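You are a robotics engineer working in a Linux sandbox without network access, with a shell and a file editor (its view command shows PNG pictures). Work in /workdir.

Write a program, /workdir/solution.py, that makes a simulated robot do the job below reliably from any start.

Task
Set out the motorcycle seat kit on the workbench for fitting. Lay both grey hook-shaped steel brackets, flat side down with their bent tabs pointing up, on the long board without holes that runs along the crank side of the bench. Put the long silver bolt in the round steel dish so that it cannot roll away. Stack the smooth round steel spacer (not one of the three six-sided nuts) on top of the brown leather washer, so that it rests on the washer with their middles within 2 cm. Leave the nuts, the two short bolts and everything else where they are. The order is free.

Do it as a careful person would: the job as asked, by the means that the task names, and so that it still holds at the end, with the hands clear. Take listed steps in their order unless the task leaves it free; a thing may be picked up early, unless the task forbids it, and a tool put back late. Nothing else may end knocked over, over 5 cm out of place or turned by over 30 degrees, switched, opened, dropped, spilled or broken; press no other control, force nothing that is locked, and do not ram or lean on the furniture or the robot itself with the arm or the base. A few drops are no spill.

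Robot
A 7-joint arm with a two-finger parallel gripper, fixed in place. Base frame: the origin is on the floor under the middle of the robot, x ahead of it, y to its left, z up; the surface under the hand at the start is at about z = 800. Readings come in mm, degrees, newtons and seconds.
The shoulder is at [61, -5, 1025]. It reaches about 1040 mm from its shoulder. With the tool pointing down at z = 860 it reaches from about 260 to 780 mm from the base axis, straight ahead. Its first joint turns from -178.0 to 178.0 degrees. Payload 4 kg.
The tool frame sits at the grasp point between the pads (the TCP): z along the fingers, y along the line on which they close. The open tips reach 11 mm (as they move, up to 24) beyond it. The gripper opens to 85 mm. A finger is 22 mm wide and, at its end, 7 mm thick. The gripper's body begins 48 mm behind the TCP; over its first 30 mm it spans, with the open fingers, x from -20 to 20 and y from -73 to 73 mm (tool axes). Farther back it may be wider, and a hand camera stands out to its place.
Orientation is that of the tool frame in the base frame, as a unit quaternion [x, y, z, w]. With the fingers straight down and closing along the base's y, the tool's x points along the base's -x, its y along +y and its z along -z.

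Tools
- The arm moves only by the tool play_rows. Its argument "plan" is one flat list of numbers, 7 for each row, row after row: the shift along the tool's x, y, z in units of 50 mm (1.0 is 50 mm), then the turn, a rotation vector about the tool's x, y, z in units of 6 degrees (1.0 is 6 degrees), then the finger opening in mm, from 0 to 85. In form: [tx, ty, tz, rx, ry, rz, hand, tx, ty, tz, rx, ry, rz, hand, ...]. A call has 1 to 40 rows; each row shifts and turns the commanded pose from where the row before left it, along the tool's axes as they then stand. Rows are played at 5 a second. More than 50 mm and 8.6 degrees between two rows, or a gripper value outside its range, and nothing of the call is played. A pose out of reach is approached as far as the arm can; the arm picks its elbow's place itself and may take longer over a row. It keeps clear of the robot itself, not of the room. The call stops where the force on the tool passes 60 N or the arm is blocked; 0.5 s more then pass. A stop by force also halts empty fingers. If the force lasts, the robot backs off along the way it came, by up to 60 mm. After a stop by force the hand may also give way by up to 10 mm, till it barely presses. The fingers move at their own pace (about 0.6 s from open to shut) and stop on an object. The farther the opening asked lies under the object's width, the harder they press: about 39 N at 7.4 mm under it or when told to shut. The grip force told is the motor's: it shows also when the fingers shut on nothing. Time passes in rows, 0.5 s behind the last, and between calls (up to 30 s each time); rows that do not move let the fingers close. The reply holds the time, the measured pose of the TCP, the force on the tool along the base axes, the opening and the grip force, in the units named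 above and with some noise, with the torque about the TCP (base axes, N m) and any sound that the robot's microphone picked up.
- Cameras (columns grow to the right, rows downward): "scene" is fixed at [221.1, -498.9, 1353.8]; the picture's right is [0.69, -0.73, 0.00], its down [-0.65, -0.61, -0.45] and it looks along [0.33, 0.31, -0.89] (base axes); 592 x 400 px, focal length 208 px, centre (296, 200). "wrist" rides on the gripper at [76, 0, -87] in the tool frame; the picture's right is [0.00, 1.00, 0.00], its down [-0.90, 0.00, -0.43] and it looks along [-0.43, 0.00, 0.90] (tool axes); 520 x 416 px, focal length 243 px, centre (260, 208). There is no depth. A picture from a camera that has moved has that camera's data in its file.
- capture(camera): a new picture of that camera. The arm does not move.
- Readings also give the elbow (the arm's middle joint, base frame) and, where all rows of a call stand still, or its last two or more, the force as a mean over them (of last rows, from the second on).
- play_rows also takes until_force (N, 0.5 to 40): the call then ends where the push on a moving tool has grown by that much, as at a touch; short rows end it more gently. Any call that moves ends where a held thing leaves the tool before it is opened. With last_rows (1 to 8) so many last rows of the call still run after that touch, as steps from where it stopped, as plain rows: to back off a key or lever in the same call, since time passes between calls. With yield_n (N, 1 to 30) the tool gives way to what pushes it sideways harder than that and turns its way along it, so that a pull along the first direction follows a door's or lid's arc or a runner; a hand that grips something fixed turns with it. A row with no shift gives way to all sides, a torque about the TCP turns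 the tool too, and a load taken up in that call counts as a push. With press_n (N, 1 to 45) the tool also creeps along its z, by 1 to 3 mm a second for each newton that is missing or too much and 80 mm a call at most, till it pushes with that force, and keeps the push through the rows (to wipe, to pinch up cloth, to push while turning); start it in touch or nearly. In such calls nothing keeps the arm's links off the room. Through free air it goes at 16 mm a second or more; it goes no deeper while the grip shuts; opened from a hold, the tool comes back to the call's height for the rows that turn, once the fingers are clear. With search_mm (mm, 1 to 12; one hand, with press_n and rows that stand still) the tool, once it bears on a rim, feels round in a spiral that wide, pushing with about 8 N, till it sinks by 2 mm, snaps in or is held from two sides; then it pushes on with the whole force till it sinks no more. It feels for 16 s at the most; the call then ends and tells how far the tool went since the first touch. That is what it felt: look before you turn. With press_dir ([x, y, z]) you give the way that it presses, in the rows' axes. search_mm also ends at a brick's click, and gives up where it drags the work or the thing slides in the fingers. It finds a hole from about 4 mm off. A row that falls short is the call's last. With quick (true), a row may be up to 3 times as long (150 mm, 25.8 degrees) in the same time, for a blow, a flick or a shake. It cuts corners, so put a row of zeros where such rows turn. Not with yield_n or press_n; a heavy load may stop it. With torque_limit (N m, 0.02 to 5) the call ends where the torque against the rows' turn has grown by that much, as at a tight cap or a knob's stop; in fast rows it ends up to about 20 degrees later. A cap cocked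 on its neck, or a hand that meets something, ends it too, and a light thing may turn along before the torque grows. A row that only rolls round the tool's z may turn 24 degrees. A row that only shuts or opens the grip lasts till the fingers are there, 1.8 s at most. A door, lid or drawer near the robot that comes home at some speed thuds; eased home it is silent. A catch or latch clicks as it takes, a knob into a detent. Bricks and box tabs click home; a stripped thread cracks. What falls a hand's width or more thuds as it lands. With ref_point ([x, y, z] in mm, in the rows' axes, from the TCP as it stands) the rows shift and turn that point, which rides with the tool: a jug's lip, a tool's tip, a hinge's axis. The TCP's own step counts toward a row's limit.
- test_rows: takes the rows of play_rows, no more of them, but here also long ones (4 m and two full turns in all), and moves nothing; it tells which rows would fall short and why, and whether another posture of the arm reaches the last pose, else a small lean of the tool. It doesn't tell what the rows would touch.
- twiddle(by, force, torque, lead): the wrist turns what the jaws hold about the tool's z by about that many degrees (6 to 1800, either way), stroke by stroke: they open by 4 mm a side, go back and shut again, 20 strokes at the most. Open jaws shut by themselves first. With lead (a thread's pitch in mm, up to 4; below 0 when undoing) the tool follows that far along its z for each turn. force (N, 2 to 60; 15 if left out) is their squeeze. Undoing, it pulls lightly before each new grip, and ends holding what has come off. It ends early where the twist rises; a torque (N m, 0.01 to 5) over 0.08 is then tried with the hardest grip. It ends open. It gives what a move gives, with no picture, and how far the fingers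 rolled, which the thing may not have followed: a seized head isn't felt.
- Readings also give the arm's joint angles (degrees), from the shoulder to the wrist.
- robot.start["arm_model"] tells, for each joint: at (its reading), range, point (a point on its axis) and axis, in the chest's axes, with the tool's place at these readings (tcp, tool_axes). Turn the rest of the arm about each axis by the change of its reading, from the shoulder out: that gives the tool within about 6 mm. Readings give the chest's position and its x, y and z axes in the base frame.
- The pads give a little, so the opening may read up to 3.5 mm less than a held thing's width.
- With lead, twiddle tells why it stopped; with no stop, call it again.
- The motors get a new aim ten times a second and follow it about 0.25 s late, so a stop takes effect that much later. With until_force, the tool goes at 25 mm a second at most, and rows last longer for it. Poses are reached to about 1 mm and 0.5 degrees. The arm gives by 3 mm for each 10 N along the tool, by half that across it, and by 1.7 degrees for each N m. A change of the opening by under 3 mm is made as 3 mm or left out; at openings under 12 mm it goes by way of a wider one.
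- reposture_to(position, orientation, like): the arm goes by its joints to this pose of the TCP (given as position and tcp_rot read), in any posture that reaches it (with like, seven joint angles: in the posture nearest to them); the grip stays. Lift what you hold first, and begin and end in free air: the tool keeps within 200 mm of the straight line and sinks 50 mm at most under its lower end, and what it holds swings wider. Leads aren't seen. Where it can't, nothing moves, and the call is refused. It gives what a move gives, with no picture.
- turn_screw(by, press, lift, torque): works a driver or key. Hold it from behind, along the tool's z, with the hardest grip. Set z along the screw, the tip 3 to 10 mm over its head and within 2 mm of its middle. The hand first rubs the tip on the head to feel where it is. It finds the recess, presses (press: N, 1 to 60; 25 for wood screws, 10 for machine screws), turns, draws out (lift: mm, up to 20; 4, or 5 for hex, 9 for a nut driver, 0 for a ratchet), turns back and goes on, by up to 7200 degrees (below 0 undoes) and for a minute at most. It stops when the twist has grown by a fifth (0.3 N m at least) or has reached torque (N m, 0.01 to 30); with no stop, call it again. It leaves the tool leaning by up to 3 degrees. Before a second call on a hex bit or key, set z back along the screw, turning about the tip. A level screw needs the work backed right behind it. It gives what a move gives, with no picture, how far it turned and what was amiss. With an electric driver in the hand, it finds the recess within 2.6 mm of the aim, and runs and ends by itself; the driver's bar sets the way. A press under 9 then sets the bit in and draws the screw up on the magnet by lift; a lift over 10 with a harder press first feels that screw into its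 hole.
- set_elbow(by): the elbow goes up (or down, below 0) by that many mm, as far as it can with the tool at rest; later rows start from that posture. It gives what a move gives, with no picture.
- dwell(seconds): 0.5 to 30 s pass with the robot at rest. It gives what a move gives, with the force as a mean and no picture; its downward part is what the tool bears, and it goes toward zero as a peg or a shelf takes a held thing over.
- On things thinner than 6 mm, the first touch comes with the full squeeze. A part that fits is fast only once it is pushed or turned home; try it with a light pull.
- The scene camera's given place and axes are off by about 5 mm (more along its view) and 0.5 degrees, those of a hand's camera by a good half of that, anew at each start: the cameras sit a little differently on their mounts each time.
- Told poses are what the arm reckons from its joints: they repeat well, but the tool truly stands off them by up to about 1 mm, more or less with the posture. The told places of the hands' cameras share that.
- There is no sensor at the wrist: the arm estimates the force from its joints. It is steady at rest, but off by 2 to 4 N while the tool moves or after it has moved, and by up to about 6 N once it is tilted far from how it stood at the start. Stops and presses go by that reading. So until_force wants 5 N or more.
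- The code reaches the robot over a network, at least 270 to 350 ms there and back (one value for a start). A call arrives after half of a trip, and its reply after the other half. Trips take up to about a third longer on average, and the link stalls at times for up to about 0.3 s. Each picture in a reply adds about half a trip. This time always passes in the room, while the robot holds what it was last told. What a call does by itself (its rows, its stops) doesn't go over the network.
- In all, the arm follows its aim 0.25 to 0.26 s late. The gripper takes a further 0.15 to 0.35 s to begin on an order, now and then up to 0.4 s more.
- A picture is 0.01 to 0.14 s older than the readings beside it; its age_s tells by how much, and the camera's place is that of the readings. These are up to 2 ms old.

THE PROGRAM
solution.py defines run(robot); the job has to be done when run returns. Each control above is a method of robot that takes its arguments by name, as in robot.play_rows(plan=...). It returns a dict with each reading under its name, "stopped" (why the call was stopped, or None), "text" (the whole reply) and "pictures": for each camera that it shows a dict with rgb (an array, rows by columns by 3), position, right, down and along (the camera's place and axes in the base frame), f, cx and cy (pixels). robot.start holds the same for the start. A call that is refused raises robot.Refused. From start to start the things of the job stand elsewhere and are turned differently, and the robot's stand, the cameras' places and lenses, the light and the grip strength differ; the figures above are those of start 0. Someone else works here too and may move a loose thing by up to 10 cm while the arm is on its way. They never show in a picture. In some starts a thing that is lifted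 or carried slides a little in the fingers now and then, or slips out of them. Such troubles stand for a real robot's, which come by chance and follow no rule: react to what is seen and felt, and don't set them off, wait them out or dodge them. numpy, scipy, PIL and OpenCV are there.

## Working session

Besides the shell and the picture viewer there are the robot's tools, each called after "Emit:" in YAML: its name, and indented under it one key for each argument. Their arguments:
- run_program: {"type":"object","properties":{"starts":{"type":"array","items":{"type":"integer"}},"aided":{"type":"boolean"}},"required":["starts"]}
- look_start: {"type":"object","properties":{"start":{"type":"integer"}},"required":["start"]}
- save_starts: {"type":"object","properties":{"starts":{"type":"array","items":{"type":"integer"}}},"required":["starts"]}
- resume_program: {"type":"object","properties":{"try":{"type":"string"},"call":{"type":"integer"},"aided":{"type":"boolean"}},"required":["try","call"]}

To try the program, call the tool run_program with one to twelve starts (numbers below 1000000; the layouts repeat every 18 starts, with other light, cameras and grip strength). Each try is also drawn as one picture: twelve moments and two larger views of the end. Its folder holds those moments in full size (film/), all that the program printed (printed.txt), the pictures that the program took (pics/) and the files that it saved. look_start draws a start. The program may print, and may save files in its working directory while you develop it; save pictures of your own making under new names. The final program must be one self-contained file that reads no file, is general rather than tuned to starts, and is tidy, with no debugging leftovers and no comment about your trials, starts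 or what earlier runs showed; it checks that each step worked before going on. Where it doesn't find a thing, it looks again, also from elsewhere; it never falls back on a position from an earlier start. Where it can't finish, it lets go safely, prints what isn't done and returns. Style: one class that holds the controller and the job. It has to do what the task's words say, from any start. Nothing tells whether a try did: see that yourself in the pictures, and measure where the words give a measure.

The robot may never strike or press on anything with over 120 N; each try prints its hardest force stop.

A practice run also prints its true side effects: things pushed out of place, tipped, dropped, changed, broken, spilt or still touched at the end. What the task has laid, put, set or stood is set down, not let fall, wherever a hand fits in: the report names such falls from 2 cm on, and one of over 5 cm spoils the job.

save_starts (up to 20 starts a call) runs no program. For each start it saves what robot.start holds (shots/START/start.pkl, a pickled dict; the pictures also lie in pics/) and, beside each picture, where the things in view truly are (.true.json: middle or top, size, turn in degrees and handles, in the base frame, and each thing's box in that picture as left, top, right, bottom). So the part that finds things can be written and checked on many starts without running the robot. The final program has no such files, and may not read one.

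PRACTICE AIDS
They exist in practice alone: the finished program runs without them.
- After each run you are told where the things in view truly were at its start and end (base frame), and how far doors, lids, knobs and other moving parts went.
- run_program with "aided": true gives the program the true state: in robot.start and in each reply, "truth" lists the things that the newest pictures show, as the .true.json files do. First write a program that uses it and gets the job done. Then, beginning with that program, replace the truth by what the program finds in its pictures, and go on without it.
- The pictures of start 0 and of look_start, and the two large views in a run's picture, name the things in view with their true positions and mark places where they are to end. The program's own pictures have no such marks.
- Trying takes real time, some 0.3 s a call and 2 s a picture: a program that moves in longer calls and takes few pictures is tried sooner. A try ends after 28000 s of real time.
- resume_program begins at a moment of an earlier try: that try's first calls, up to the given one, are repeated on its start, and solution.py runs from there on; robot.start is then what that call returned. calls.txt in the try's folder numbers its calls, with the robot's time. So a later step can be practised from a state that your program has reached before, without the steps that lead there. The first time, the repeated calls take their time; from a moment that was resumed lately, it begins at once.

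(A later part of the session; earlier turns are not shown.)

Emit:
run_program:
  starts: [2,4]
  aided: true

```text
start 2: the program ran to its end; ended at 42 s after 34 calls; force stops 0; side effects: none; picture: runs/004_start2/film.png
truly, at the start (base frame, mm): right seat bracket middle [490.0, -469.0, 816.0], turned 180.0 degrees; bench front strip top [896.0, -60.0, 800.0], turned 180.0 degrees; left seat bracket middle [637.0, -432.0, 816.0], turned 180.0 degrees; long bolt middle [636.0, -484.0, 806.0], turned -78.0 degrees; steel parts dish middle [354.0, -630.0, 821.0], turned 95.0 degrees; steel spacer middle [390.0, -440.0, 805.0], turned 72.0 degrees; leather washer middle [605.0, -601.0, 803.0], turned -133.0 degrees; vice jaw middle [633.0, -326.0, 789.0], slid to 0.0 (shut -2.0, open 65.0); right vice crank middle [318.0, -3.0, 739.0], turned to 0.0 degrees (shut -144.0, open 4680.0)
truly, at the end (base frame, mm): right seat bracket middle [490.0, -469.0, 816.0], turned 180.0 degrees; bench front strip top [896.0, -60.0, 800.0], turned 180.0 degrees; left seat bracket middle [637.0, -432.0, 816.0], turned 180.0 degrees; long bolt middle [636.0, -484.0, 806.0], turned -78.0 degrees; steel parts dish middle [354.0, -630.0, 821.0], turned 95.0 degrees; leather washer middle [605.0, -601.0, 803.0], turned -133.0 degrees; bench dog middle [338.0, -759.0, 796.0], turned -177.0 degrees; bench dog middle [549.0, -762.0, 796.0], turned -179.0 degrees; zip bag middle [638.0, -537.0, 800.0], its own corners [[694.0, -400.0, 800.0], [543.0, -424.0, 801.0], [581.0, -669.0, 801.0], [732.0, -645.0, 801.0]], 100% lying open; vice jaw middle [633.0, -326.0, 789.0], slid to 0.0 (shut -2.0, open 65.0); bench dog middle [727.0, -759.0, 796.0],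 turned 178.0 degrees
truly, parts that move: vice jaw slides from -2 (shut) to 65 (open) mm: 0 at the start, 0 to 0 on the way, 0 at the end; right vice crank turns from -144 (shut) to 4680 (open) degrees: 0 at the start, 0 to 0 on the way, 0 at the end
 [113.0, 91.0, 32.0], 'yaw': 180.0, 'tilt': 0, 'foot_top_z': [800.0, 832.0]}, {'name': 'bench front strip', 'top': [896.0, -60.0, 800.0], 'size': [1240.0, 260.0], 'yaw': 180.0}, {'name': 'left seat bracket', 'centre': [637.0, -432.0, 816.0], 'size': [111.0, 83.0, 32.0], 'yaw': 180.0, 'tilt': 0, 'foot_top_z': [800.0, 832.0]}, {'name': 'long bolt', 'centre': [636.0, -484.0, 806.0], 'size': [15.0, 13.0, 100.0], 'yaw': -78.0, 'tilt': 92, 'foot_top_z': [798.0, 813.0]}, {'name': 'steel parts dish', 'centre': [354.0, -630.0, 821.0], 'size': [150.0, 146.0, 42.0], 'yaw': 95.0, 'tilt': 0, 'foot_top_z': [800.0, 842.0]}, {'name': 'steel spacer', 'centre': [390.0, -440.0, 805.0], 'size': [18.0, 18.0, 11.0], 'yaw': 72.0, 'tilt': 0, 'foot_top_z': [800.0, 811.0]}, {'name': 'leather washer', 'centre': [605.0, -601.0, 803.0], 'size': [24.0, 24.0, 4.0], 'yaw': -133.0, 'tilt': 0, 'foot_top_z': [801.0, 805.0]}, {'name': 'bench dog', 'centre': [338.0, -759.0, 796.0], 'size': [44.0, 27.0, 41.0], 'yaw': -177.0, 'tilt': 0, 'foot_top_z': [776.0, 817.0]}, {'name': 'bench dog', 'centre': [549.0, -762.0, 796.0], 'size': [44.0, 27.0, 41.0], 'yaw': -179.0, 'tilt': 0, 'foot_top_z': [776.0, 817.0]}, {'name': 'zip bag', 'centre': [638.0, -537.0, 800.0], 'corners': [[581.0, -669.0, 801.0], [732.0, -645.0, 801.0], [694.0, -400.0, 800.0], [543.0, -424.0, 801.0]], 'top_z': 802.0, 'own_corners': [[694.0, -400.0, 800.0], [543.0, -424.0, 801.0], [581.0, -669.0, 801.0], [732.0, -645.0, 801.0]], 'lies_open': 1.0}, {'name': 'vice jaw', 'centre': [633.0, -326.0, 789.0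], 'moves': 'slides', 'axis': [0.0, 1.0, 0.0], 'now': 0.0, 'shut_open': [-2.0, 65.0]}, {'name': 'bench dog', 'centre': [727.0, -759.0, 796.0], 'size': [44.0, 27.0, 41.0], 'yaw': 178.0, 'tilt': 0, 'foot_top_z': [776.0, 817.0]}], 'pictures': {}}
go [ 334. -588.  880.] 1 err [ 0.  -0.3 -0.1] None [-62.1, 39.1, 5.2, 88.9, -7.8, 26.4, 6.5] [] 1.0
go [ 334. -588.  900.] 1 err [-0.3  0.2 -0.2] None [-61.8, 37.5, 5.6, 87.7, -7.6, 29.3, 6.2] [] 1.1
go [ 333. -588.  920.] 1 err [0.5 0.3 0.2] None [-61.4, 36.0, 6.2, 86.0, -7.2, 32.7, 5.7] [] 1.2
time: 41.6
position: [333.8, -587.8, 919.7]
tcp_rot: [0.822, -0.524, 0.187, 0.118]
force: [0.1, -1.6, -0.8]
torque: [0.23, 0.09, -0.09]
width: 0.0
grip_force: 23.4
joint angles: [-61.4, 36.0, 6.2, 86.0, -7.2, 32.7, 5.7]
elbow: [174.1, -220.0, 1365.1]
joints allow a turn about the tool's z of: [220.0, -220.0]
chest position: [0.0, -0.0, 1024.6]
chest axes: [[1.0, 0.0, 0.0], [0.0, 1.0, 0.0], [0.0, 0.0, 1.0]]

start 4: the program ran to its end; ended at 47 s after 34 calls; force stops 0; side effects: none; picture: runs/004_start4/film.png
truly, at the start (base frame, mm): right seat bracket middle [705.0, -47.0, 816.0], turned -9.0 degrees; bench front strip top [310.0, 346.0, 800.0], turned -90.0 degrees; left seat bracket middle [681.0, 87.0, 816.0], turned -90.0 degrees; long bolt middle [734.0, 87.0, 806.0], turned 12.0 degrees; steel parts dish middle [877.0, -157.0, 821.0], turned 105.0 degrees; steel spacer middle [711.0, -214.0, 805.0], turned 124.0 degrees; leather washer middle [899.0, 71.0, 803.0], turned 178.0 degrees; vice jaw middle [576.0, 83.0, 789.0], slid to 0.0 (shut -2.0, open 65.0)
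truly, at the end (base frame, mm): right seat bracket middle [705.0, -47.0, 816.0], turned -9.0 degrees; bench front strip top [310.0, 346.0, 800.0], turned -90.0 degrees; left seat bracket middle [681.0, 87.0, 816.0], turned -90.0 degrees; long bolt middle [734.0, 87.0, 806.0], turned 12.0 degrees; steel parts dish middle [877.0, -157.0, 821.0], turned 105.0 degrees; leather washer middle [899.0, 71.0, 803.0], turned 178.0 degrees; bench dog middle [1009.0, -212.0, 796.0], turned -87.0 degrees; bench dog middle [1011.0, -1.0, 796.0], turned -89.0 degrees; lock nut middle [789.0, 88.0, 805.0], turned -70.0 degrees; zip bag middle [786.0, 88.0, 800.0], its own corners [[650.0, 144.0, 801.0], [674.0, -7.0, 801.0], [918.0, 31.0, 801.0], [895.0, 182.0, 801.0]], 100% lying open; lock nut middle [788.0, 108.0, 805.0], turned -52.0 degrees; vice jaw middle [576.0, 83.0, 789.0], slid to 0.0 (shut -2.0, open 65.0); bench dog middle [1009.0, 177.0, 796.0], turned -92.0 degrees
truly, parts that move: vice jaw slides from -2 (shut) to 65 (open) mm: 0 at the start, 0 to 0 on the way, 0 at the end; right vice crank turns from -144 (shut) to 4680 (open) degrees: 0 at the start, 0 to 0 on the way, 0 at the end
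0.0 degrees; no clear posture reaches the last pose from here)', 'would fall short': 'row 1 (row 1: joint 4 at its end (1 is at the shoulder); short by 425.0 mm and 0.0 degrees; no clear posture reaches the last pose from here)', 'truth': [{'name': 'right seat bracket', 'centre': [705.0, -47.0, 816.0], 'size': [113.0, 91.0, 32.0], 'yaw': -9.0, 'tilt': 0, 'foot_top_z': [800.0, 832.0]}, {'name': 'bench front strip', 'top': [310.0, 346.0, 800.0], 'size': [1240.0, 260.0], 'yaw': -90.0}, {'name': 'left seat bracket', 'centre': [681.0, 87.0, 816.0], 'size': [111.0, 83.0, 32.0], 'yaw': -90.0, 'tilt': 0, 'foot_top_z': [800.0, 832.0]}, {'name': 'long bolt', 'centre': [734.0, 87.0, 806.0], 'size': [15.0, 13.0, 100.0], 'yaw': 12.0, 'tilt': 92, 'foot_top_z': [798.0, 813.0]}, {'name': 'steel parts dish', 'centre': [877.0, -157.0, 821.0], 'size': [150.0, 146.0, 42.0], 'yaw': 105.0, 'tilt': 0, 'foot_top_z': [800.0, 842.0]}, {'name': 'bench dog', 'centre': [1009.0, -212.0, 796.0], 'size': [44.0, 27.0, 41.0], 'yaw': -87.0, 'tilt': 0, 'foot_top_z': [776.0, 817.0]}, {'name': 'bench dog', 'centre': [1011.0, -1.0, 796.0], 'size': [44.0, 27.0, 41.0], 'yaw': -89.0, 'tilt': 0, 'foot_top_z': [776.0, 817.0]}, {'name': 'zip bag', 'centre': [786.0, 88.0, 800.0], 'corners': [[918.0, 31.0, 801.0], [895.0, 182.0, 801.0], [650.0, 144.0, 801.0], [674.0, -7.0, 801.0]], 'top_z': 802.0, 'own_corners': [[650.0, 144.0, 801.0], [674.0, -7.0, 801.0], [918.0, 31.0, 801.0], [895.0, 182.0, 801.0]], 'lies_open': 1.0}, {'name': 'vice jaw', 'centre': [576.0, 83.0, 789.0], 'moves': 'slides', 'axis': [-1.0, 0.0, 0.0], 'now': 0.0, 'shut_open': [-2.0, 65.0]}, {'name': 'bench dog', 'centre': [1009.0, 177.0, 796.0], 'size': [44.0, 27.0, 41.0], 'yaw': -92.0, 'tilt': 0, 'foot_top_z': [776.0, 817.0]}], 'pictures': {}}
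go [ 831. -147.  880.] 1 err [ 0.   0.7 -1.6] None [-9.6, 56.8, 3.2, 51.2, -3.6, 46.5, 1.5] [] 1.5
go [ 831. -146.  898.] 1 err [-0.1  0.   0.3] None [-9.6, 55.8, 3.3, 49.6, -3.6, 49.2, 1.4] [] 1.1
go [ 831. -146.  918.] 1 err [ 0.8 -0.1  0.1] None [-9.6, 55.0, 3.4, 47.4, -3.5, 52.1, 1.3] [] 1.4
time: 45.8
position: [831.5, -146.6, 918.3]
tcp_rot: [0.971, -0.095, 0.22, 0.021]
force: [-0.7, 1.2, -2.0]
torque: [-0.16, -0.32, -0.05]
width: 0.0
grip_force: 30.6
joint angles: [-9.6, 55.0, 3.4, 47.4, -3.5, 52.1, 1.3]
elbow: [398.8, -63.1, 1266.0]
joints allow a turn about the tool's z of: [190.0, -190.0]
chest position: [0.1, 0.1, 1024.7]
chest axes: [[1.0, 0.0, 0.0], [0.0, 1.0, 0.0], [0.0, 0.0, 1.0]]
```

```bash
cd /workdir; ls runs/004_start2 runs/004_start2/pics | head -30; cut -c1-260 runs/004_start4/printed.txt | sed -n 4,50p; cat runs/004_start2/pics/*wrist.true.json 2>/dev/null | head -c 300; cat > tmp/m.py <<'E'
import pickle,sys,numpy as np,cv2
sh,tr=pickle.load(open(sys.argv[1]+'/shots.pkl','rb'))
idx=eval(sys.argv[2]); ims=[sh[i][1]['rgb'] for i in idx]
while len(ims)%3: ims.append(ims[0]*0)
cv2.imwrite('tmp/m.png',np.vstack([np.hstack(ims[i:i+3]) for i in range(0,len(ims),3)])[:,:,::-1])
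E
python3 tmp/m.py runs/004_start2 "[0,1,2,4,6,8,10,12,15]"
```

```text
runs/004_start2:
calls.txt
film
film.png
pics
printed.txt
shots.pkl
solution.py

runs/004_start2/pics:
000_scene.json
000_scene.png
000_wrist.json
000_wrist.png
003_wrist.json
003_wrist.png
005_wrist.json
005_wrist.png
007_wrist.json
007_wrist.png
010_wrist.json
010_wrist.png
012_wrist.json
012_wrist.png
015_wrist.json
015_wrist.png
017_wrist.json
017_wrist.png
019_wrist.json
019_wrist.png
time: 8.3
position: [604.5, 76.0, 1249.8]
tcp_rot: [0.973, 0.067, 0.219, -0.013]
force: [-1.4, 2.2, -1.8]
torque: [-0.29, -0.22, -0.13]
width: 85.1
grip_force: 0.0
joint angles: [6.3, 16.6, -2.7, 54.7, 1.4, 83.4, -0.7]
elbow: [180.0, 8.2, 1428.1]
chest position: [0.1, 0.1, 1024.7]
chest axes: [[1.0, 0.0, 0.0], [0.0, 1.0, 0.0], [0.0, 0.0, 1.0]]
{'stopped': None, 'text': 'taken', 'taken': ''}
time: 8.3
position: [604.5, 76.0, 1249.8]
tcp_rot: [0.973, 0.067, 0.219, -0.013]
force: [-1.4, 2.2, -1.8]
torque: [-0.29, -0.22, -0.13]
width: 85.1
grip_force: 0.0
joint angles: [6.3, 16.6, -2.7, 54.7, 1.4, 83.4, -0.7]
elbow: [180.0, 8.2, 1428.1]
chest position: [0.1, 0.1, 1024.7]
chest axes: [[1.0, 0.0, 0.0], [0.0, 1.0, 0.0], [0.0, 0.0, 1.0]]
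go [627.  79. 949.] 7 err [0.8 1.8 1.1] None [7.3, 25.2, -0.8, 99.0, 0.2, 30.0, -0.1] [] 1.9
go [635.  81. 859.] 3 err [-0.9 -0.1 -1.1] None [7.1, 34.4, -0.7, 103.9, 0.4, 16.3, 0.0] [] 1.0
go [650. -43. 949.] 4 err [ 0.3 -0.3  0.8] None [-3.7, 27.5, 1.2, 94.9, -1.9, 32.3, 2.0] [] 1.3
go [659. -44. 859.] 3 err [ 0.   0.2 -0.5] None [-2.9, 36.2, 1.7, 99.9, -1.7, 18.3, 1.3] [] 1.0
go [680.  80. 949.] 4 err [ 0.5 -0.   0.6] None [7.2, 31.3, -0.2, 88.3, 0.4, 34.9, -0.4] [] 1.1
go [688.  81. 859.] 3 err [ 0.1  0.4 -0.9] None [7.2, 39.5, -0.1, 92.9, 0.4, 22.0, -0.4] [] 1.1
go [ 659. -197.  949.] 7 err [ 0.5 -1.6  0. ] None [-16.7, 32.2, 3.4, 86.6, -4.6, 36.1, 4.0] [] 1.6
go [ 667. -199.  859.] 3 err [ 0.5  0.9 -0.6] None [-16.0, 40.0, 3.3, 91.7, -4.7, 22.8, 3.9] [] 1.1
go [845.  66. 949.] 8 err [-0.4 -2.   0.4] None [4.9, 54.4, 1.1, 43.0, -1.3, 57.2, 0.8] [] 2.3
go [853.  67. 859.] 3 err [0.1 1.1 0.3] None [5.2, 59.9, 1.1, 48.2, -1.3, 46.6, 0.5] [] 1.7
go [ 823. -147.  949.] 6 err [ 0.4 -0.9 -0.9] None [-10.0, 52.4, 3.1, 47.5, -3.5, 54.5, 2.0] [] 1.5
go [ 831. -148.  859.] 2 err [-0.5  1.   0.7] None [-9.7, 58.0, 3.2, 52.1, -3.7, 44.6, 1.6] [] 1.1
time: 38.0
position: [830.8, -147.2, 859.5]
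tcp_rot: [0.971, -0.095, 0.218, 0.02]
force: [-0.3, 1.8, -1.4]
torque: [-0.3, 0.0, -0.05]
width: 85.1
grip_force: 0.0
joint angles: [-9.7, 58.0, 3.2, 52.1, -3.7, 44.6, 1.6]
elbow: [411.2, -65.0, 1247.2]
joints allow a turn about the tool's z of: [200.0, -200.0]
chest position: [0.1, 0.1, 1024.7]
chest axes: [[1.0, 0.0, 0.0], [0.0, 1.0, 0.0], [0.0, 0.0, 1.0]]
```

View /workdir/tmp/m.png

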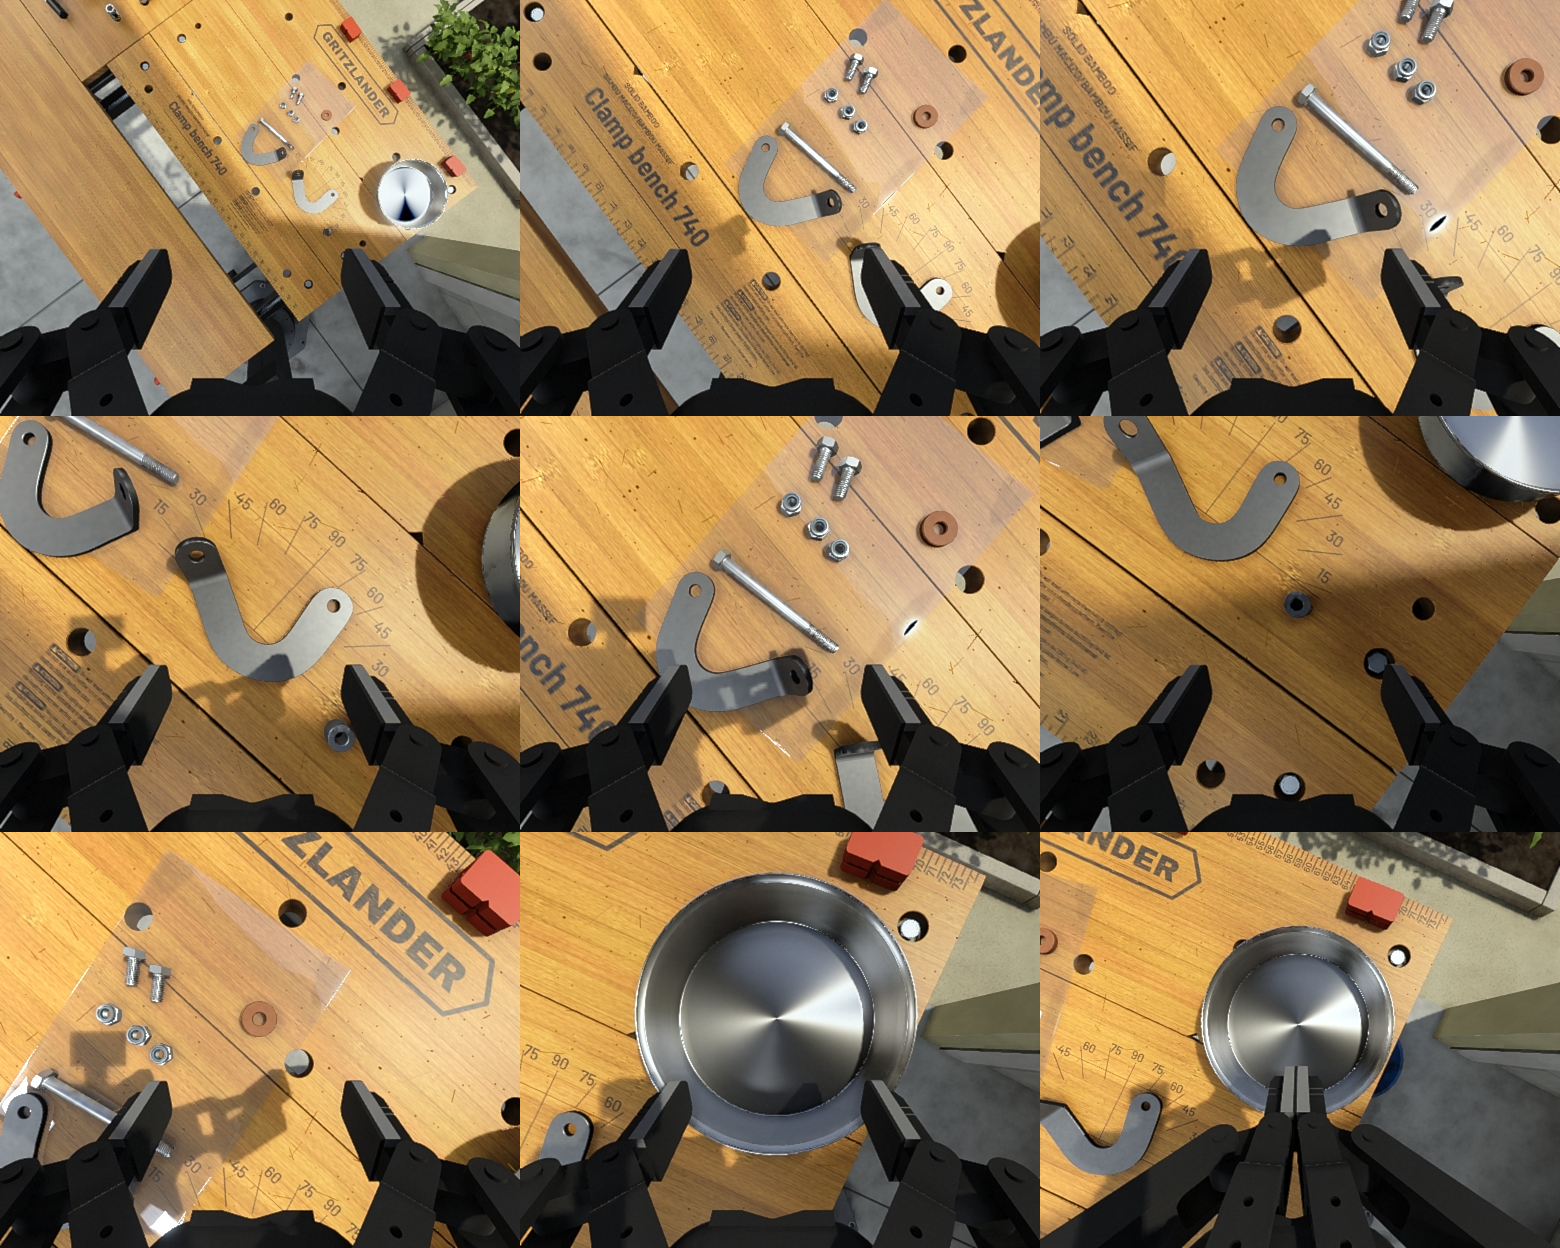

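```bash
cd /workdir; cat > tmp/r.py <<'E'
import pickle,sys,numpy as np,cv2
def rect(p,c,yaw,z,half=75,res=0.2):
    g=np.arange(-half,half,res); X,Y=np.meshgrid(g,-g); a=np.radians(yaw)
    P=np.stack([c[0]+X*np.cos(a)-Y*np.sin(a),c[1]+X*np.sin(a)+Y*np.cos(a),X*0+z],-1)-p['position']
    d=P@p['along']; u=P@p['right']/d*p['f']+p['cx']-.5; v=P@p['down']/d*p['f']+p['cy']-.5
    return cv2.remap(p['rgb'],u.astype('f4'),v.astype('f4'),cv2.INTER_CUBIC)
if __name__=='__main__':
  ims=[]
  for run in('runs/004_start2','runs/004_start4'):
    sh,tr=pickle.load(open(run+'/shots.pkl','rb'))
    for i,n,z in((2,'left seat bracket',804),(4,'right seat bracket',803)):
        im=rect(sh[i][1],tr[n]['centre'],tr[n]['yaw'],z,70,0.2)
        for k in range(0,700,50):
            im[k,::4]=(0,255,255); im[::4,k]=(0,255,255)
            cv2.putText(im,str(k//5-70),(k,12),0,.4,(255,255,255)); cv2.putText(im,str(70-k//5),(0,k),0,.4,(255,255,255))
        ims.append(im)
  cv2.imwrite('tmp/m.png',np.vstack([np.hstack(ims[:2]),np.hstack(ims[2:])])[:,:,::-1])
E
python3 tmp/r.py
```

```text
(no output)
```

View /workdir/tmp/m.png

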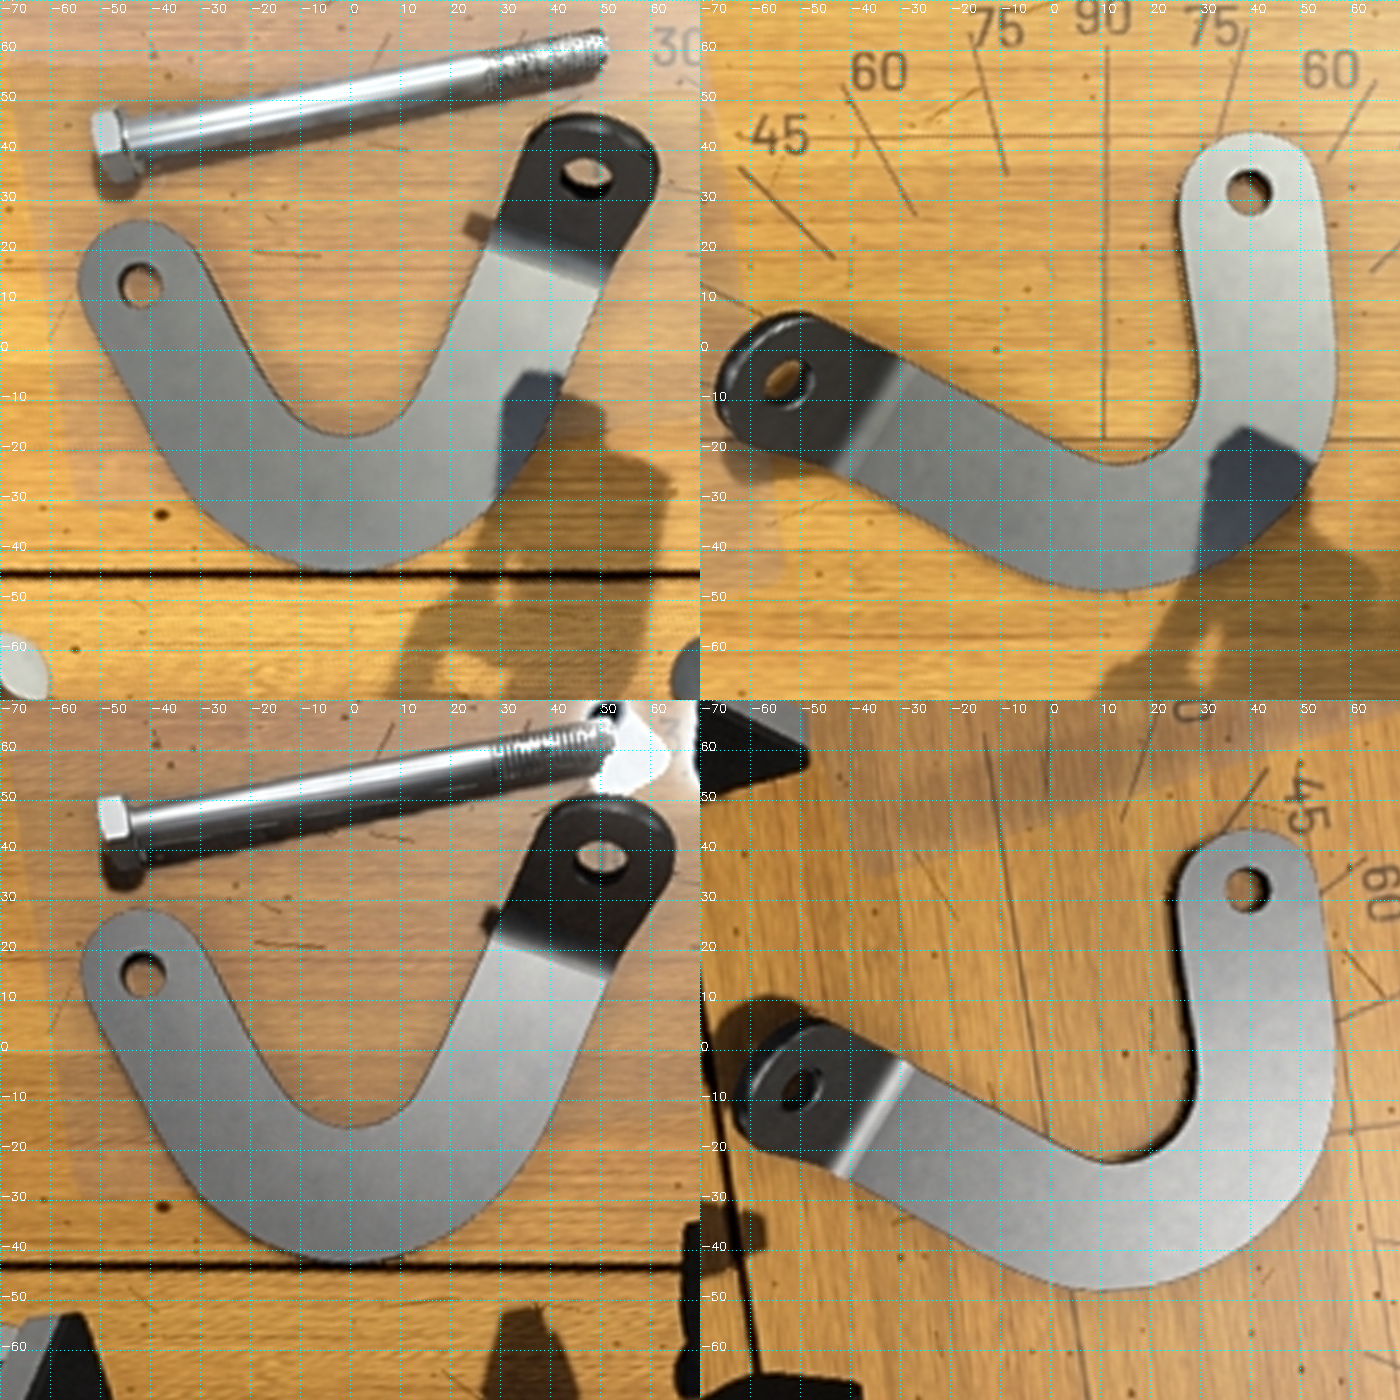

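```bash
cd /workdir; cat > tmp/shape.py <<'E'
import pickle,sys,numpy as np,cv2
sys.path.insert(0,'tmp')
from r import rect
from scipy.interpolate import CubicSpline
from scipy.ndimage import map_coordinates as mc
init={'left seat bracket':[(-42,14),(-33,-4),(-21,-22),(0,-30),(21,-20),(30,-3),(39.5,17.5)],
'right seat bracket':[(39.5,32),(42,11),(42,-12),(32,-29),(10,-35),(-13,-26),(-36,-13.5)]}
for run in('runs/004_start2','runs/004_start4'):
    sh,tr=pickle.load(open(run+'/shots.pkl','rb'))
    for i,n,z in((2,'left seat bracket',804),(4,'right seat bracket',803.5)):
        im=rect(sh[i][1],tr[n]['centre'],tr[n]['yaw'],z,70,0.2).astype('f4')
        g=cv2.GaussianBlur((im[...,0]-im[...,2])/(im.sum(-1)/3+15),(0,0),2)
        P=np.array(init[n],float)
        for it in range(3):
            s=np.r_[0,np.cumsum(np.linalg.norm(np.diff(P,axis=0),axis=1))]
            cs=CubicSpline(s,P,bc_type='natural'); t=np.linspace(0,s[-1],10); Q=cs(t); T=cs(t,1); T/=np.linalg.norm(T,axis=1)[:,None]; N=T[:,::-1]*[-1,1]
            W=[]
            for k in range(len(Q)):
                e=[]
                for sg in(1,-1):
                    d=np.arange(8,18,.1); X=Q[k]+sg*d[:,None]*N[k]
                    v=mc(g,[(70-X[:,1])*5,(X[:,0]+70)*5],order=1); e.append(d[np.argmax(np.gradient(v))])
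                Q[k]+=N[k]*(e[0]-e[1])/2; W.append(e[0]+e[1])
            P=Q
        print(n,P.round(1).tolist(),np.round(W,1),s[-1])
E
python3 tmp/shape.py; cat runs/004_start4/calls.txt | head -5 | cut -c1-200; grep -n "would fall" runs/004_start4/printed.txt | cut -c1-300 | head -3
```

```text
left seat bracket [[-42.1, 13.9], [-35.3, 1.0], [-28.3, -11.8], [-19.4, -23.4], [-6.6, -30.5], [8.0, -30.4], [19.6, -21.4], [27.4, -9.1], [33.3, 4.3], [39.1, 17.7]] [24.7 24.8 25.  25.8 27.9 29.  25.7 25.8 25.1 25.5] 131.57093068388292
right seat bracket [[39.5, 32.0], [41.3, 16.7], [43.1, 1.5], [42.2, -13.9], [33.9, -26.8], [20.5, -34.3], [5.1, -34.4], [-8.9, -28.0], [-22.3, -20.5], [-36.0, -13.4]] [27.9 28.7 27.8 27.2 25.2 24.4 25.7 26.4 26.  26.2] 138.31529395931622
left seat bracket [[-40.8, 14.6], [-34.1, 2.1], [-27.3, -10.4], [-18.7, -21.6], [-6.2, -28.2], [8.0, -27.6], [20.1, -20.2], [28.1, -8.5], [33.8, 4.5], [39.5, 17.5]] [25.  25.  25.2 26.4 26.9 26.3 25.5 26.  25.4 25.5] 127.62458340099548
right seat bracket [[38.8, 31.9], [40.6, 16.8], [42.4, 1.6], [41.5, -13.7], [33.4, -26.6], [20.0, -34.0], [4.8, -34.3], [-9.2, -28.1], [-22.6, -20.8], [-36.0, -13.5]] [28.8 29.6 29.  27.9 26.  25.4 26.  26.3 26.5 27. ] 137.4255978490319
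1 8.3 s reposture_to
2 8.8 s capture
3 11.2 s play_rows
4 11.6 s capture
5 13.2 s play_rows
51:would fall short: row 1 (row 1: joint 7 at its end (1 is at the shoulder); short by 1.0 mm and 34.0 degrees; another posture of the arm reaches the last pose)
52:{'stopped': None, 'text': 'would fall short: row 1 (row 1: joint 4 at its end (1 is at the shoulder); short by 425.0 mm and 0.0 degrees; no clear posture reaches the last pose from here)', 'would fall short': 'row 1 (row 1: joint 4 at its end (1 is at the shoulder); short by 425.0 mm and 0.0 degr
```

```bash
cd /workdir; cat > solution.py <<'E'
import numpy as np, pickle, time
from scipy.spatial.transform import Rotation as Rot
CAM=np.array([76.,0,-87]); TOP=800.
HOOKS={'left seat bracket':np.array([(-41.5,14.2),(-34.7,1.5),(-27.8,-11.1),(-19,-22.3),(-6.4,-29.0),(8,-28.6),(19.9,-20.6),(27.8,-8.8),(33.5,4.4),(39.3,17.6)]),
'right seat bracket':np.array([(39.2,32),(41,16.8),(42.8,1.5),(41.9,-13.8),(33.7,-26.7),(20.2,-34.2),(5,-34.4),(-9,-28),(-22.5,-20.6),(-36,-13.5)])}
def wrap(a): return (a+180)%360-180
def unit(a): return np.array([np.cos(np.radians(a)),np.sin(np.radians(a))])
def ang(v): return np.degrees(np.arctan2(v[1],v[0]))
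def turn(P,a):
    c,s=unit(a); return np.asarray(P)@np.array([[c,s],[-s,c]])
def frame(h,lean,side=0): return Rot.from_euler('ZXY',[h,180,lean],degrees=True).as_matrix()@Rot.from_euler('x',side,degrees=True).as_matrix()
def ext(w): return 11+.94*(np.sqrt(57.15**2-(w/2-4.9)**2)-43.04)
AX=np.array([60.,0]); SH=np.array([60,0,1025.])
def span(p): return np.linalg.norm(p[:3]-309.5*frame(*p[3:])[:,2]-SH)
class C:
    def __init__(s,r):
        s.r=r; s.st=r.start; s.truth={}; s.note(r.start); s.shots=[]; s.w=85; s.rng=np.random.default_rng(int(r.start['pictures']['scene']['rgb'].sum())); s.log=[]
    def note(s,o):
        if 'position' in o: s.st=o
        for t in o.get('truth',[]) or []:
            s.truth[t['name']]=t
    def say(s,*a):
        print(*a,file=open('log.txt','a'))
    def go(s,goal,w=None,step=45,**k):
        if w is not None: s.w=w
        goal=np.array(goal,float)
        def polar(p):
            d=p[:2]-AX; return np.array([ang(d),np.hypot(*d),p[2],wrap(p[3]-ang(d)),p[4],p[5]])
        a,b=polar(s.pose),polar(goal)
        n=int(max(1,np.ceil(np.linalg.norm([np.radians(b[0]-a[0])*max(a[1],b[1]),b[1]-a[1],b[2]-a[2]])/step),np.ceil(np.linalg.norm([b[0]-a[0]+b[3]-a[3],b[4]-a[4],b[5]-a[5]])/7.5)))
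        p0=np.array(s.st['position']);R0=Rot.from_quat(s.st['tcp_rot']).as_matrix(); rows=[]
        for t in np.arange(1,n+1)/n:
            q=a+(b-a)*t; p=np.r_[AX+q[1]*unit(q[0]),q[2]]; R=frame(q[0]+q[3],q[4],q[5])
            rows.append(np.r_[R0.T@(p-p0)/50,Rot.from_matrix(R0.T@R).as_rotvec(degrees=True)/6,s.w]); p0,R0=p,R
        for i in range(0,n,40):
            s.note(s.r.play_rows(plan=np.ravel(rows[i:i+40]).tolist(),**k))
            if s.st['stopped']: break
        s.pose=goal.copy()
        e=np.array(s.st['position'])-goal[:3]
        if s.st['stopped']: s.pose[:3]=s.st['position']
        s.say('go',goal.round(1),n,'err',e.round(1),s.st['stopped'],'w',s.st['width'],s.st['grip_force'],s.st['force'],s.st['joint angles'],s.st.get('sound',''))
        return s.st['stopped']
    def shot(s,tag):
        o=s.r.capture(camera='wrist'); s.note(o)
        s.shots.append(dict(tag=tag,pic=o['pictures']['wrist'],pos=s.st['position'],rot=s.st['tcp_rot'],width=s.st['width'],truth=dict(s.truth),seen=o['truth']))
    def view(s,xy,h,rel=0,lean=10):
        d=np.array(xy)-AX
        for l,back in [(lean,0),(18,0),(25,0),(25,.15),(25,.3),(30,.4),(35,.6),(35,.8)]:
            hd=ang(d)+(rel if l==lean else 0)
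            p=np.r_[np.r_[xy-unit(hd)*back*h,TOP+h]-frame(hd,l)@CAM,hd,l,0]
            if span(p)<712: break
        return p
    def at(s,n): t=s.truth[n]; return np.array(t.get('centre',t.get('top'))[:2])
    def look(s,n,h=190,rel=0):
        for k in range(3):
            xy=s.at(n); s.go(s.view(xy,h,rel)); s.shot(n)
            if np.linalg.norm(s.at(n)-xy)<5: break
            s.say('MOVED',n,xy,s.at(n))
    def tcp(s,xy,hd,lean,w,clear):
        R=frame(hd,lean); tip=R@[-5.5*np.clip(lean/20,-1,1),0,ext(w)]
        low=ext(w)*np.cos(np.radians(lean))+11*abs(np.sin(np.radians(lean)))
        return np.r_[xy-tip[:2],TOP+clear+low,hd,lean,0]
    def plan(s,sites,w,dest):
        best=None
        for xy,hd,c in sites:
            rel=wrap(hd-ang(xy-AX))
            if abs(rel)>140: continue
            for lean in range(0,40,3):
                if span(s.tcp(xy,hd,lean,w,45))<715 and (dest is None or span(s.tcp(dest,ang(dest-AX),lean,w,50))<715):
                    cost=c+lean+abs(rel)*.02
                    if best is None or cost<best[0]: best=cost,xy,hd,lean
                    break
        return best[1:]
    def up(s,dz,**k): return s.go(s.pose+[0,0,dz,0,0,0],**k)
    def pick(s,n,xy,hd,lean,w,wo):
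        s.go(s.tcp(xy,hd,lean,w,70),wo); s.shot('hover '+n)
        s.go(s.tcp(xy,hd,lean,wo,8),step=20)
        g=s.tcp(xy,hd,lean,wo,0)
        s.go(s.tcp(xy,hd,lean,wo,-6),step=1.5,until_force=6)
        dz=s.st['position'][2]-g[2]; s.say('TOUCH',n,'wo',wo,'lean',lean,'dz',round(dz,1))
        s.go(s.tcp(xy,hd,lean,w,dz+.8))
        s.up(0,w=0); s.grip=s.pose[2]-TOP
        s.say('GRIP',n,s.st['width'])
        r=s.up(45,step=12); s.shot('held '+n); return r
    def put(s,n,xy,hd,lean,w,dz,wo):
        p=s.tcp(xy,hd,lean,w,0); p[2]=TOP+s.grip+dz
        if s.go(p+[0,0,52-dz,0,0,0],step=30): return
        s.shot('over '+n)
        s.go(p+[0,0,10,0,0,0],step=15)
        s.go(p-[0,0,6,0,0,0],step=1.5,until_force=6); s.say('DOWN',n,round(s.st['position'][2]-p[2],1))
        s.up(0,w=wo); s.up(70,step=20); s.up(0,w=85)
        s.look(n); s.say('PUT',n,s.truth[n])
def run(robot):
    c=C(robot)
    try: job(c,robot)
    finally: pickle.dump(c.shots,open('shots.pkl','wb'))
def job(c,robot):
    c.shots.append(dict(tag='start',pic=robot.start['pictures']['wrist'],width=85,truth=dict(c.truth),seen=robot.start['truth']))
    b=c.at('left seat bracket'); az=ang(b-AX)
    p=c.view(AX+unit(az)*520,480,lean=18)
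    c.note(robot.reposture_to(position=p[:3].tolist(),orientation=Rot.from_matrix(frame(*p[3:])).as_quat().tolist(),like=[az,20,0,60,0,70,0])); c.pose=p
    c.shot('overview')
    for da,r in((-35,500),(25,330),(45,520)):
        c.go(c.view(AX+unit(az+da)*r,480,lean=18 if r>400 else 10)); c.shot('overview')
    byaw=c.truth['left seat bracket']['yaw']; byaw=round(byaw/45)*45
    for o in ((0,130),(0,-10),(220,20),(220,170)):
        c.go(c.view(b+turn(o,byaw)+c.rng.normal(0,25,2),290)); c.shot('scan')
    names=['left seat bracket','right seat bracket','long bolt','leather washer','steel spacer','steel parts dish']
    for n in names[2:]: c.look(n,rel=c.rng.uniform(-60,60),h=230 if 'dish' in n else 190)
    t=c.truth['bench front strip']; u=unit(t['yaw']); mid=np.array(t['top'][:2])
    slots=[mid+u*k for k in range(-530,531,10)]; slots=[q for q in slots if np.linalg.norm(q-AX)>340]
    for n in names[:2]:
        c.look(n); t=c.truth[n]; L=turn(HOOKS[n],t['yaw'])+c.at(n); ctr=c.at(n)
        sites=[(L[i],ang(L[i+1]-L[i-1])+f,k) for i,k in((7,0),(2,1)) for f in(0,180)]
        xy,hd,lean=c.plan(sites,26,None)
        dest=min(slots,key=lambda q:np.linalg.norm(q-ctr)); slots=[q for q in slots if np.linalg.norm(q-dest)>170]
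        if c.pick(n,xy,hd,lean,26,42): c.up(40,w=85); c.look(n); continue
        hd2=ang(dest-AX)+np.clip(wrap(hd-ang(dest-AX)),-100,100)
        c.put(n,dest+turn(xy-ctr,hd2-hd),hd2,lean,26,0,40)
    n='long bolt'; c.look(n); t=c.truth[n]
    xy,hd,lean=c.plan([(c.at(n),t['yaw']+90+f,0) for f in(0,180)],8,c.at(names[5]))
    if c.pick(n,xy,hd,lean,8,24): c.up(40,w=85); c.look(n)
    else:
        c.up(12); c.go(c.view(c.at(names[5]),190)) if 0 else None
        d=c.at(names[5]); c.go(c.tcp(d,ang(d-AX),lean,8,60),step=30); c.shot('dest'); d=c.at(names[5])
        c.put(n,d,ang(d-AX),lean,8,2,24)
    n='steel spacer'; c.look(n)
    xy,hd,lean=c.plan([(c.at(n),ang(c.at(n)-AX),0)],18,c.at(names[3]))
    if c.pick(n,xy,hd,lean,18,36): c.up(40,w=85); c.look(n)
    else:
        d=c.at(names[3]); c.up(10); c.go(c.tcp(d,ang(d-AX),lean,18,55),step=30); c.shot('dest'); d=c.at(names[3])
        c.put(n,d,ang(d-AX),lean,18,4,34)
    c.up(60)
E
```

```text
(no output)
```

Emit:
run_program:
  starts: [0,9]
  aided: true

```text
start 0: the program ran to its end; ended at 165 s after 101 calls; force stops 0; side effects: none; picture: runs/005_start0/film.png
truly, at the start (base frame, mm): right seat bracket middle [343.0, -310.0, 816.0], turned 92.0 degrees; left seat bracket middle [587.0, -282.0, 816.0], turned 180.0 degrees; long bolt middle [587.0, -334.0, 806.0], turned -78.0 degrees; steel parts dish middle [282.0, -487.0, 821.0], turned 3.0 degrees; steel spacer middle [445.0, -475.0, 805.0], turned 23.0 degrees; leather washer middle [668.0, -458.0, 803.0], turned -15.0 degrees; vice jaw middle [583.0, -176.0, 789.0], slid to 0.0 (shut -2.0, open 65.0); lock nut middle [588.0, -389.0, 805.0], turned -160.0 degrees; zip bag middle [588.0, -387.0, 800.0], its own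 corners [[644.0, -250.0, 800.0], [493.0, -274.0, 801.0], [531.0, -519.0, 801.0], [682.0, -495.0, 803.0]], 100% lying open; lock nut middle [608.0, -388.0, 805.0], turned -142.0 degrees; lock nut middle [632.0, -385.0, 805.0], turned -172.0 degrees; short bolt middle [621.0, -423.0, 806.0], turned -149.0 degrees; short bolt middle [641.0, -419.0, 806.0], turned -150.0 degrees
truly, at the end (base frame, mm): right seat bracket middle [340.0, -306.0, 816.0], turned 84.0 degrees; bench front strip top [847.0, 90.0, 800.0], turned 180.0 degrees; left seat bracket middle [587.0, 92.0, 816.0], turned 178.0 degrees; long bolt middle [282.0, -487.0, 819.0], turned -156.0 degrees; steel parts dish middle [282.0, -487.0, 821.0], turned 3.0 degrees; steel spacer middle [668.0, -457.0, 810.0], turned 37.0 degrees; leather washer middle [668.0, -458.0, 803.0], turned -15.0 degrees; short bolt middle [621.0, -423.0, 806.0], turned -149.0 degrees; short bolt middle [641.0, -420.0, 806.0], turned -151.0 degrees; lock nut middle [608.0, -388.0, 805.0], turned -142.0 degrees; lock nut middle [632.0, -385.0, 805.0], turned -172.0 degrees; lock nut middle [588.0, -388.0, 805.0], turned -160.0 degrees; zip bag middle [588.0, -386.0, 801.0], its own corners [[646.0, -250.0, 801.0], [494.0, -272.0, 801.0], [530.0, -518.0, 801.0], [681.0, -496.0, 802.0]], 100% lying open; bench dog middle [677.0, -609.0, 796.0], turned 178.0 degrees; bench dog middle [499.0, -612.0, 796.0], turned -179.0 degrees; vice jaw middle [583.0, -176.0, 789.0], slid to 0.0 (shut -2.0, open 65.0)
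truly, parts that move: vice jaw slides from -2 (shut) to 65 (open) mm: 0 at the start, 0 to 0 on the way, 0 at the end; right vice crank turns from -144 (shut) to 4680 (open) degrees: 0 at the start, 0 to 0 on the way, 0 at the end

start 9: the program ran to its end; ended at 184 s after 107 calls; force stops 0; side effects: none; picture: runs/005_start9/film.png
truly, at the start (base frame, mm): right seat bracket middle [728.0, -104.0, 816.0], turned 69.0 degrees; bench front strip top [310.0, 346.0, 800.0], turned -90.0 degrees; left seat bracket middle [681.0, 87.0, 816.0], turned -90.0 degrees; long bolt middle [734.0, 86.0, 806.0], turned 12.0 degrees; steel parts dish middle [891.0, -126.0, 821.0], turned 6.0 degrees; steel spacer middle [828.0, -256.0, 805.0], turned 121.0 degrees; leather washer middle [887.0, 157.0, 803.0], turned 39.0 degrees; vice jaw middle [576.0, 83.0, 789.0], slid to 0.0 (shut -2.0, open 65.0); zip bag middle [786.0, 88.0, 800.0], its own corners [[650.0, 144.0, 800.0], [674.0, -7.0, 801.0], [918.0, 31.0, 801.0], [895.0, 182.0, 800.0]], 100% lying open; lock nut middle [789.0, 88.0, 805.0], turned -70.0 degrees; lock nut middle [788.0, 108.0, 805.0], turned -52.0 degrees; lock nut middle [785.0, 132.0, 805.0], turned -82.0 degrees; short bolt middle [822.0, 121.0, 806.0], turned -59.0 degrees; short bolt middle [819.0, 141.0, 806.0], turned -60.0 degrees
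truly, at the end (base frame, mm): right seat bracket middle [311.0, 417.0, 816.0], turned 69.0 degrees; bench front strip top [310.0, 346.0, 800.0], turned -90.0 degrees; left seat bracket middle [310.0, 233.0, 816.0], turned -90.0 degrees; long bolt middle [891.0, -127.0, 819.0], turned 82.0 degrees; steel parts dish middle [891.0, -126.0, 821.0], turned 6.0 degrees; steel spacer middle [883.0, 159.0, 810.0], turned 148.0 degrees; leather washer middle [878.0, 157.0, 803.0], turned 25.0 degrees; short bolt middle [820.0, 142.0, 806.0], turned -58.0 degrees; short bolt middle [823.0, 123.0, 806.0], turned -60.0 degrees; lock nut middle [783.0, 132.0, 805.0], turned -82.0 degrees; lock nut middle [787.0, 107.0, 805.0], turned -52.0 degrees; lock nut middle [788.0, 88.0, 805.0], turned -70.0 degrees; zip bag middle [787.0, 88.0, 800.0], its own corners [[650.0, 144.0, 801.0], [675.0, -8.0, 801.0], [919.0, 32.0, 801.0], [895.0, 183.0, 800.0]], 100% lying open; bench dog middle [1009.0, 177.0, 796.0], turned -92.0 degrees; bench dog middle [1011.0, -1.0, 796.0], turned -89.0 degrees; bench dog middle [1009.0, 379.0, 796.0], turned -90.0 degrees
truly, parts that move: vice jaw slides from -2 (shut) to 65 (open) mm: 0 at the start, 0 to 0 on the way, 0 at the end; left vice crank turns from -144 (shut) to 4680 (open) degrees: 0 at the start, 0 to 0 on the way, 0 at the end
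```

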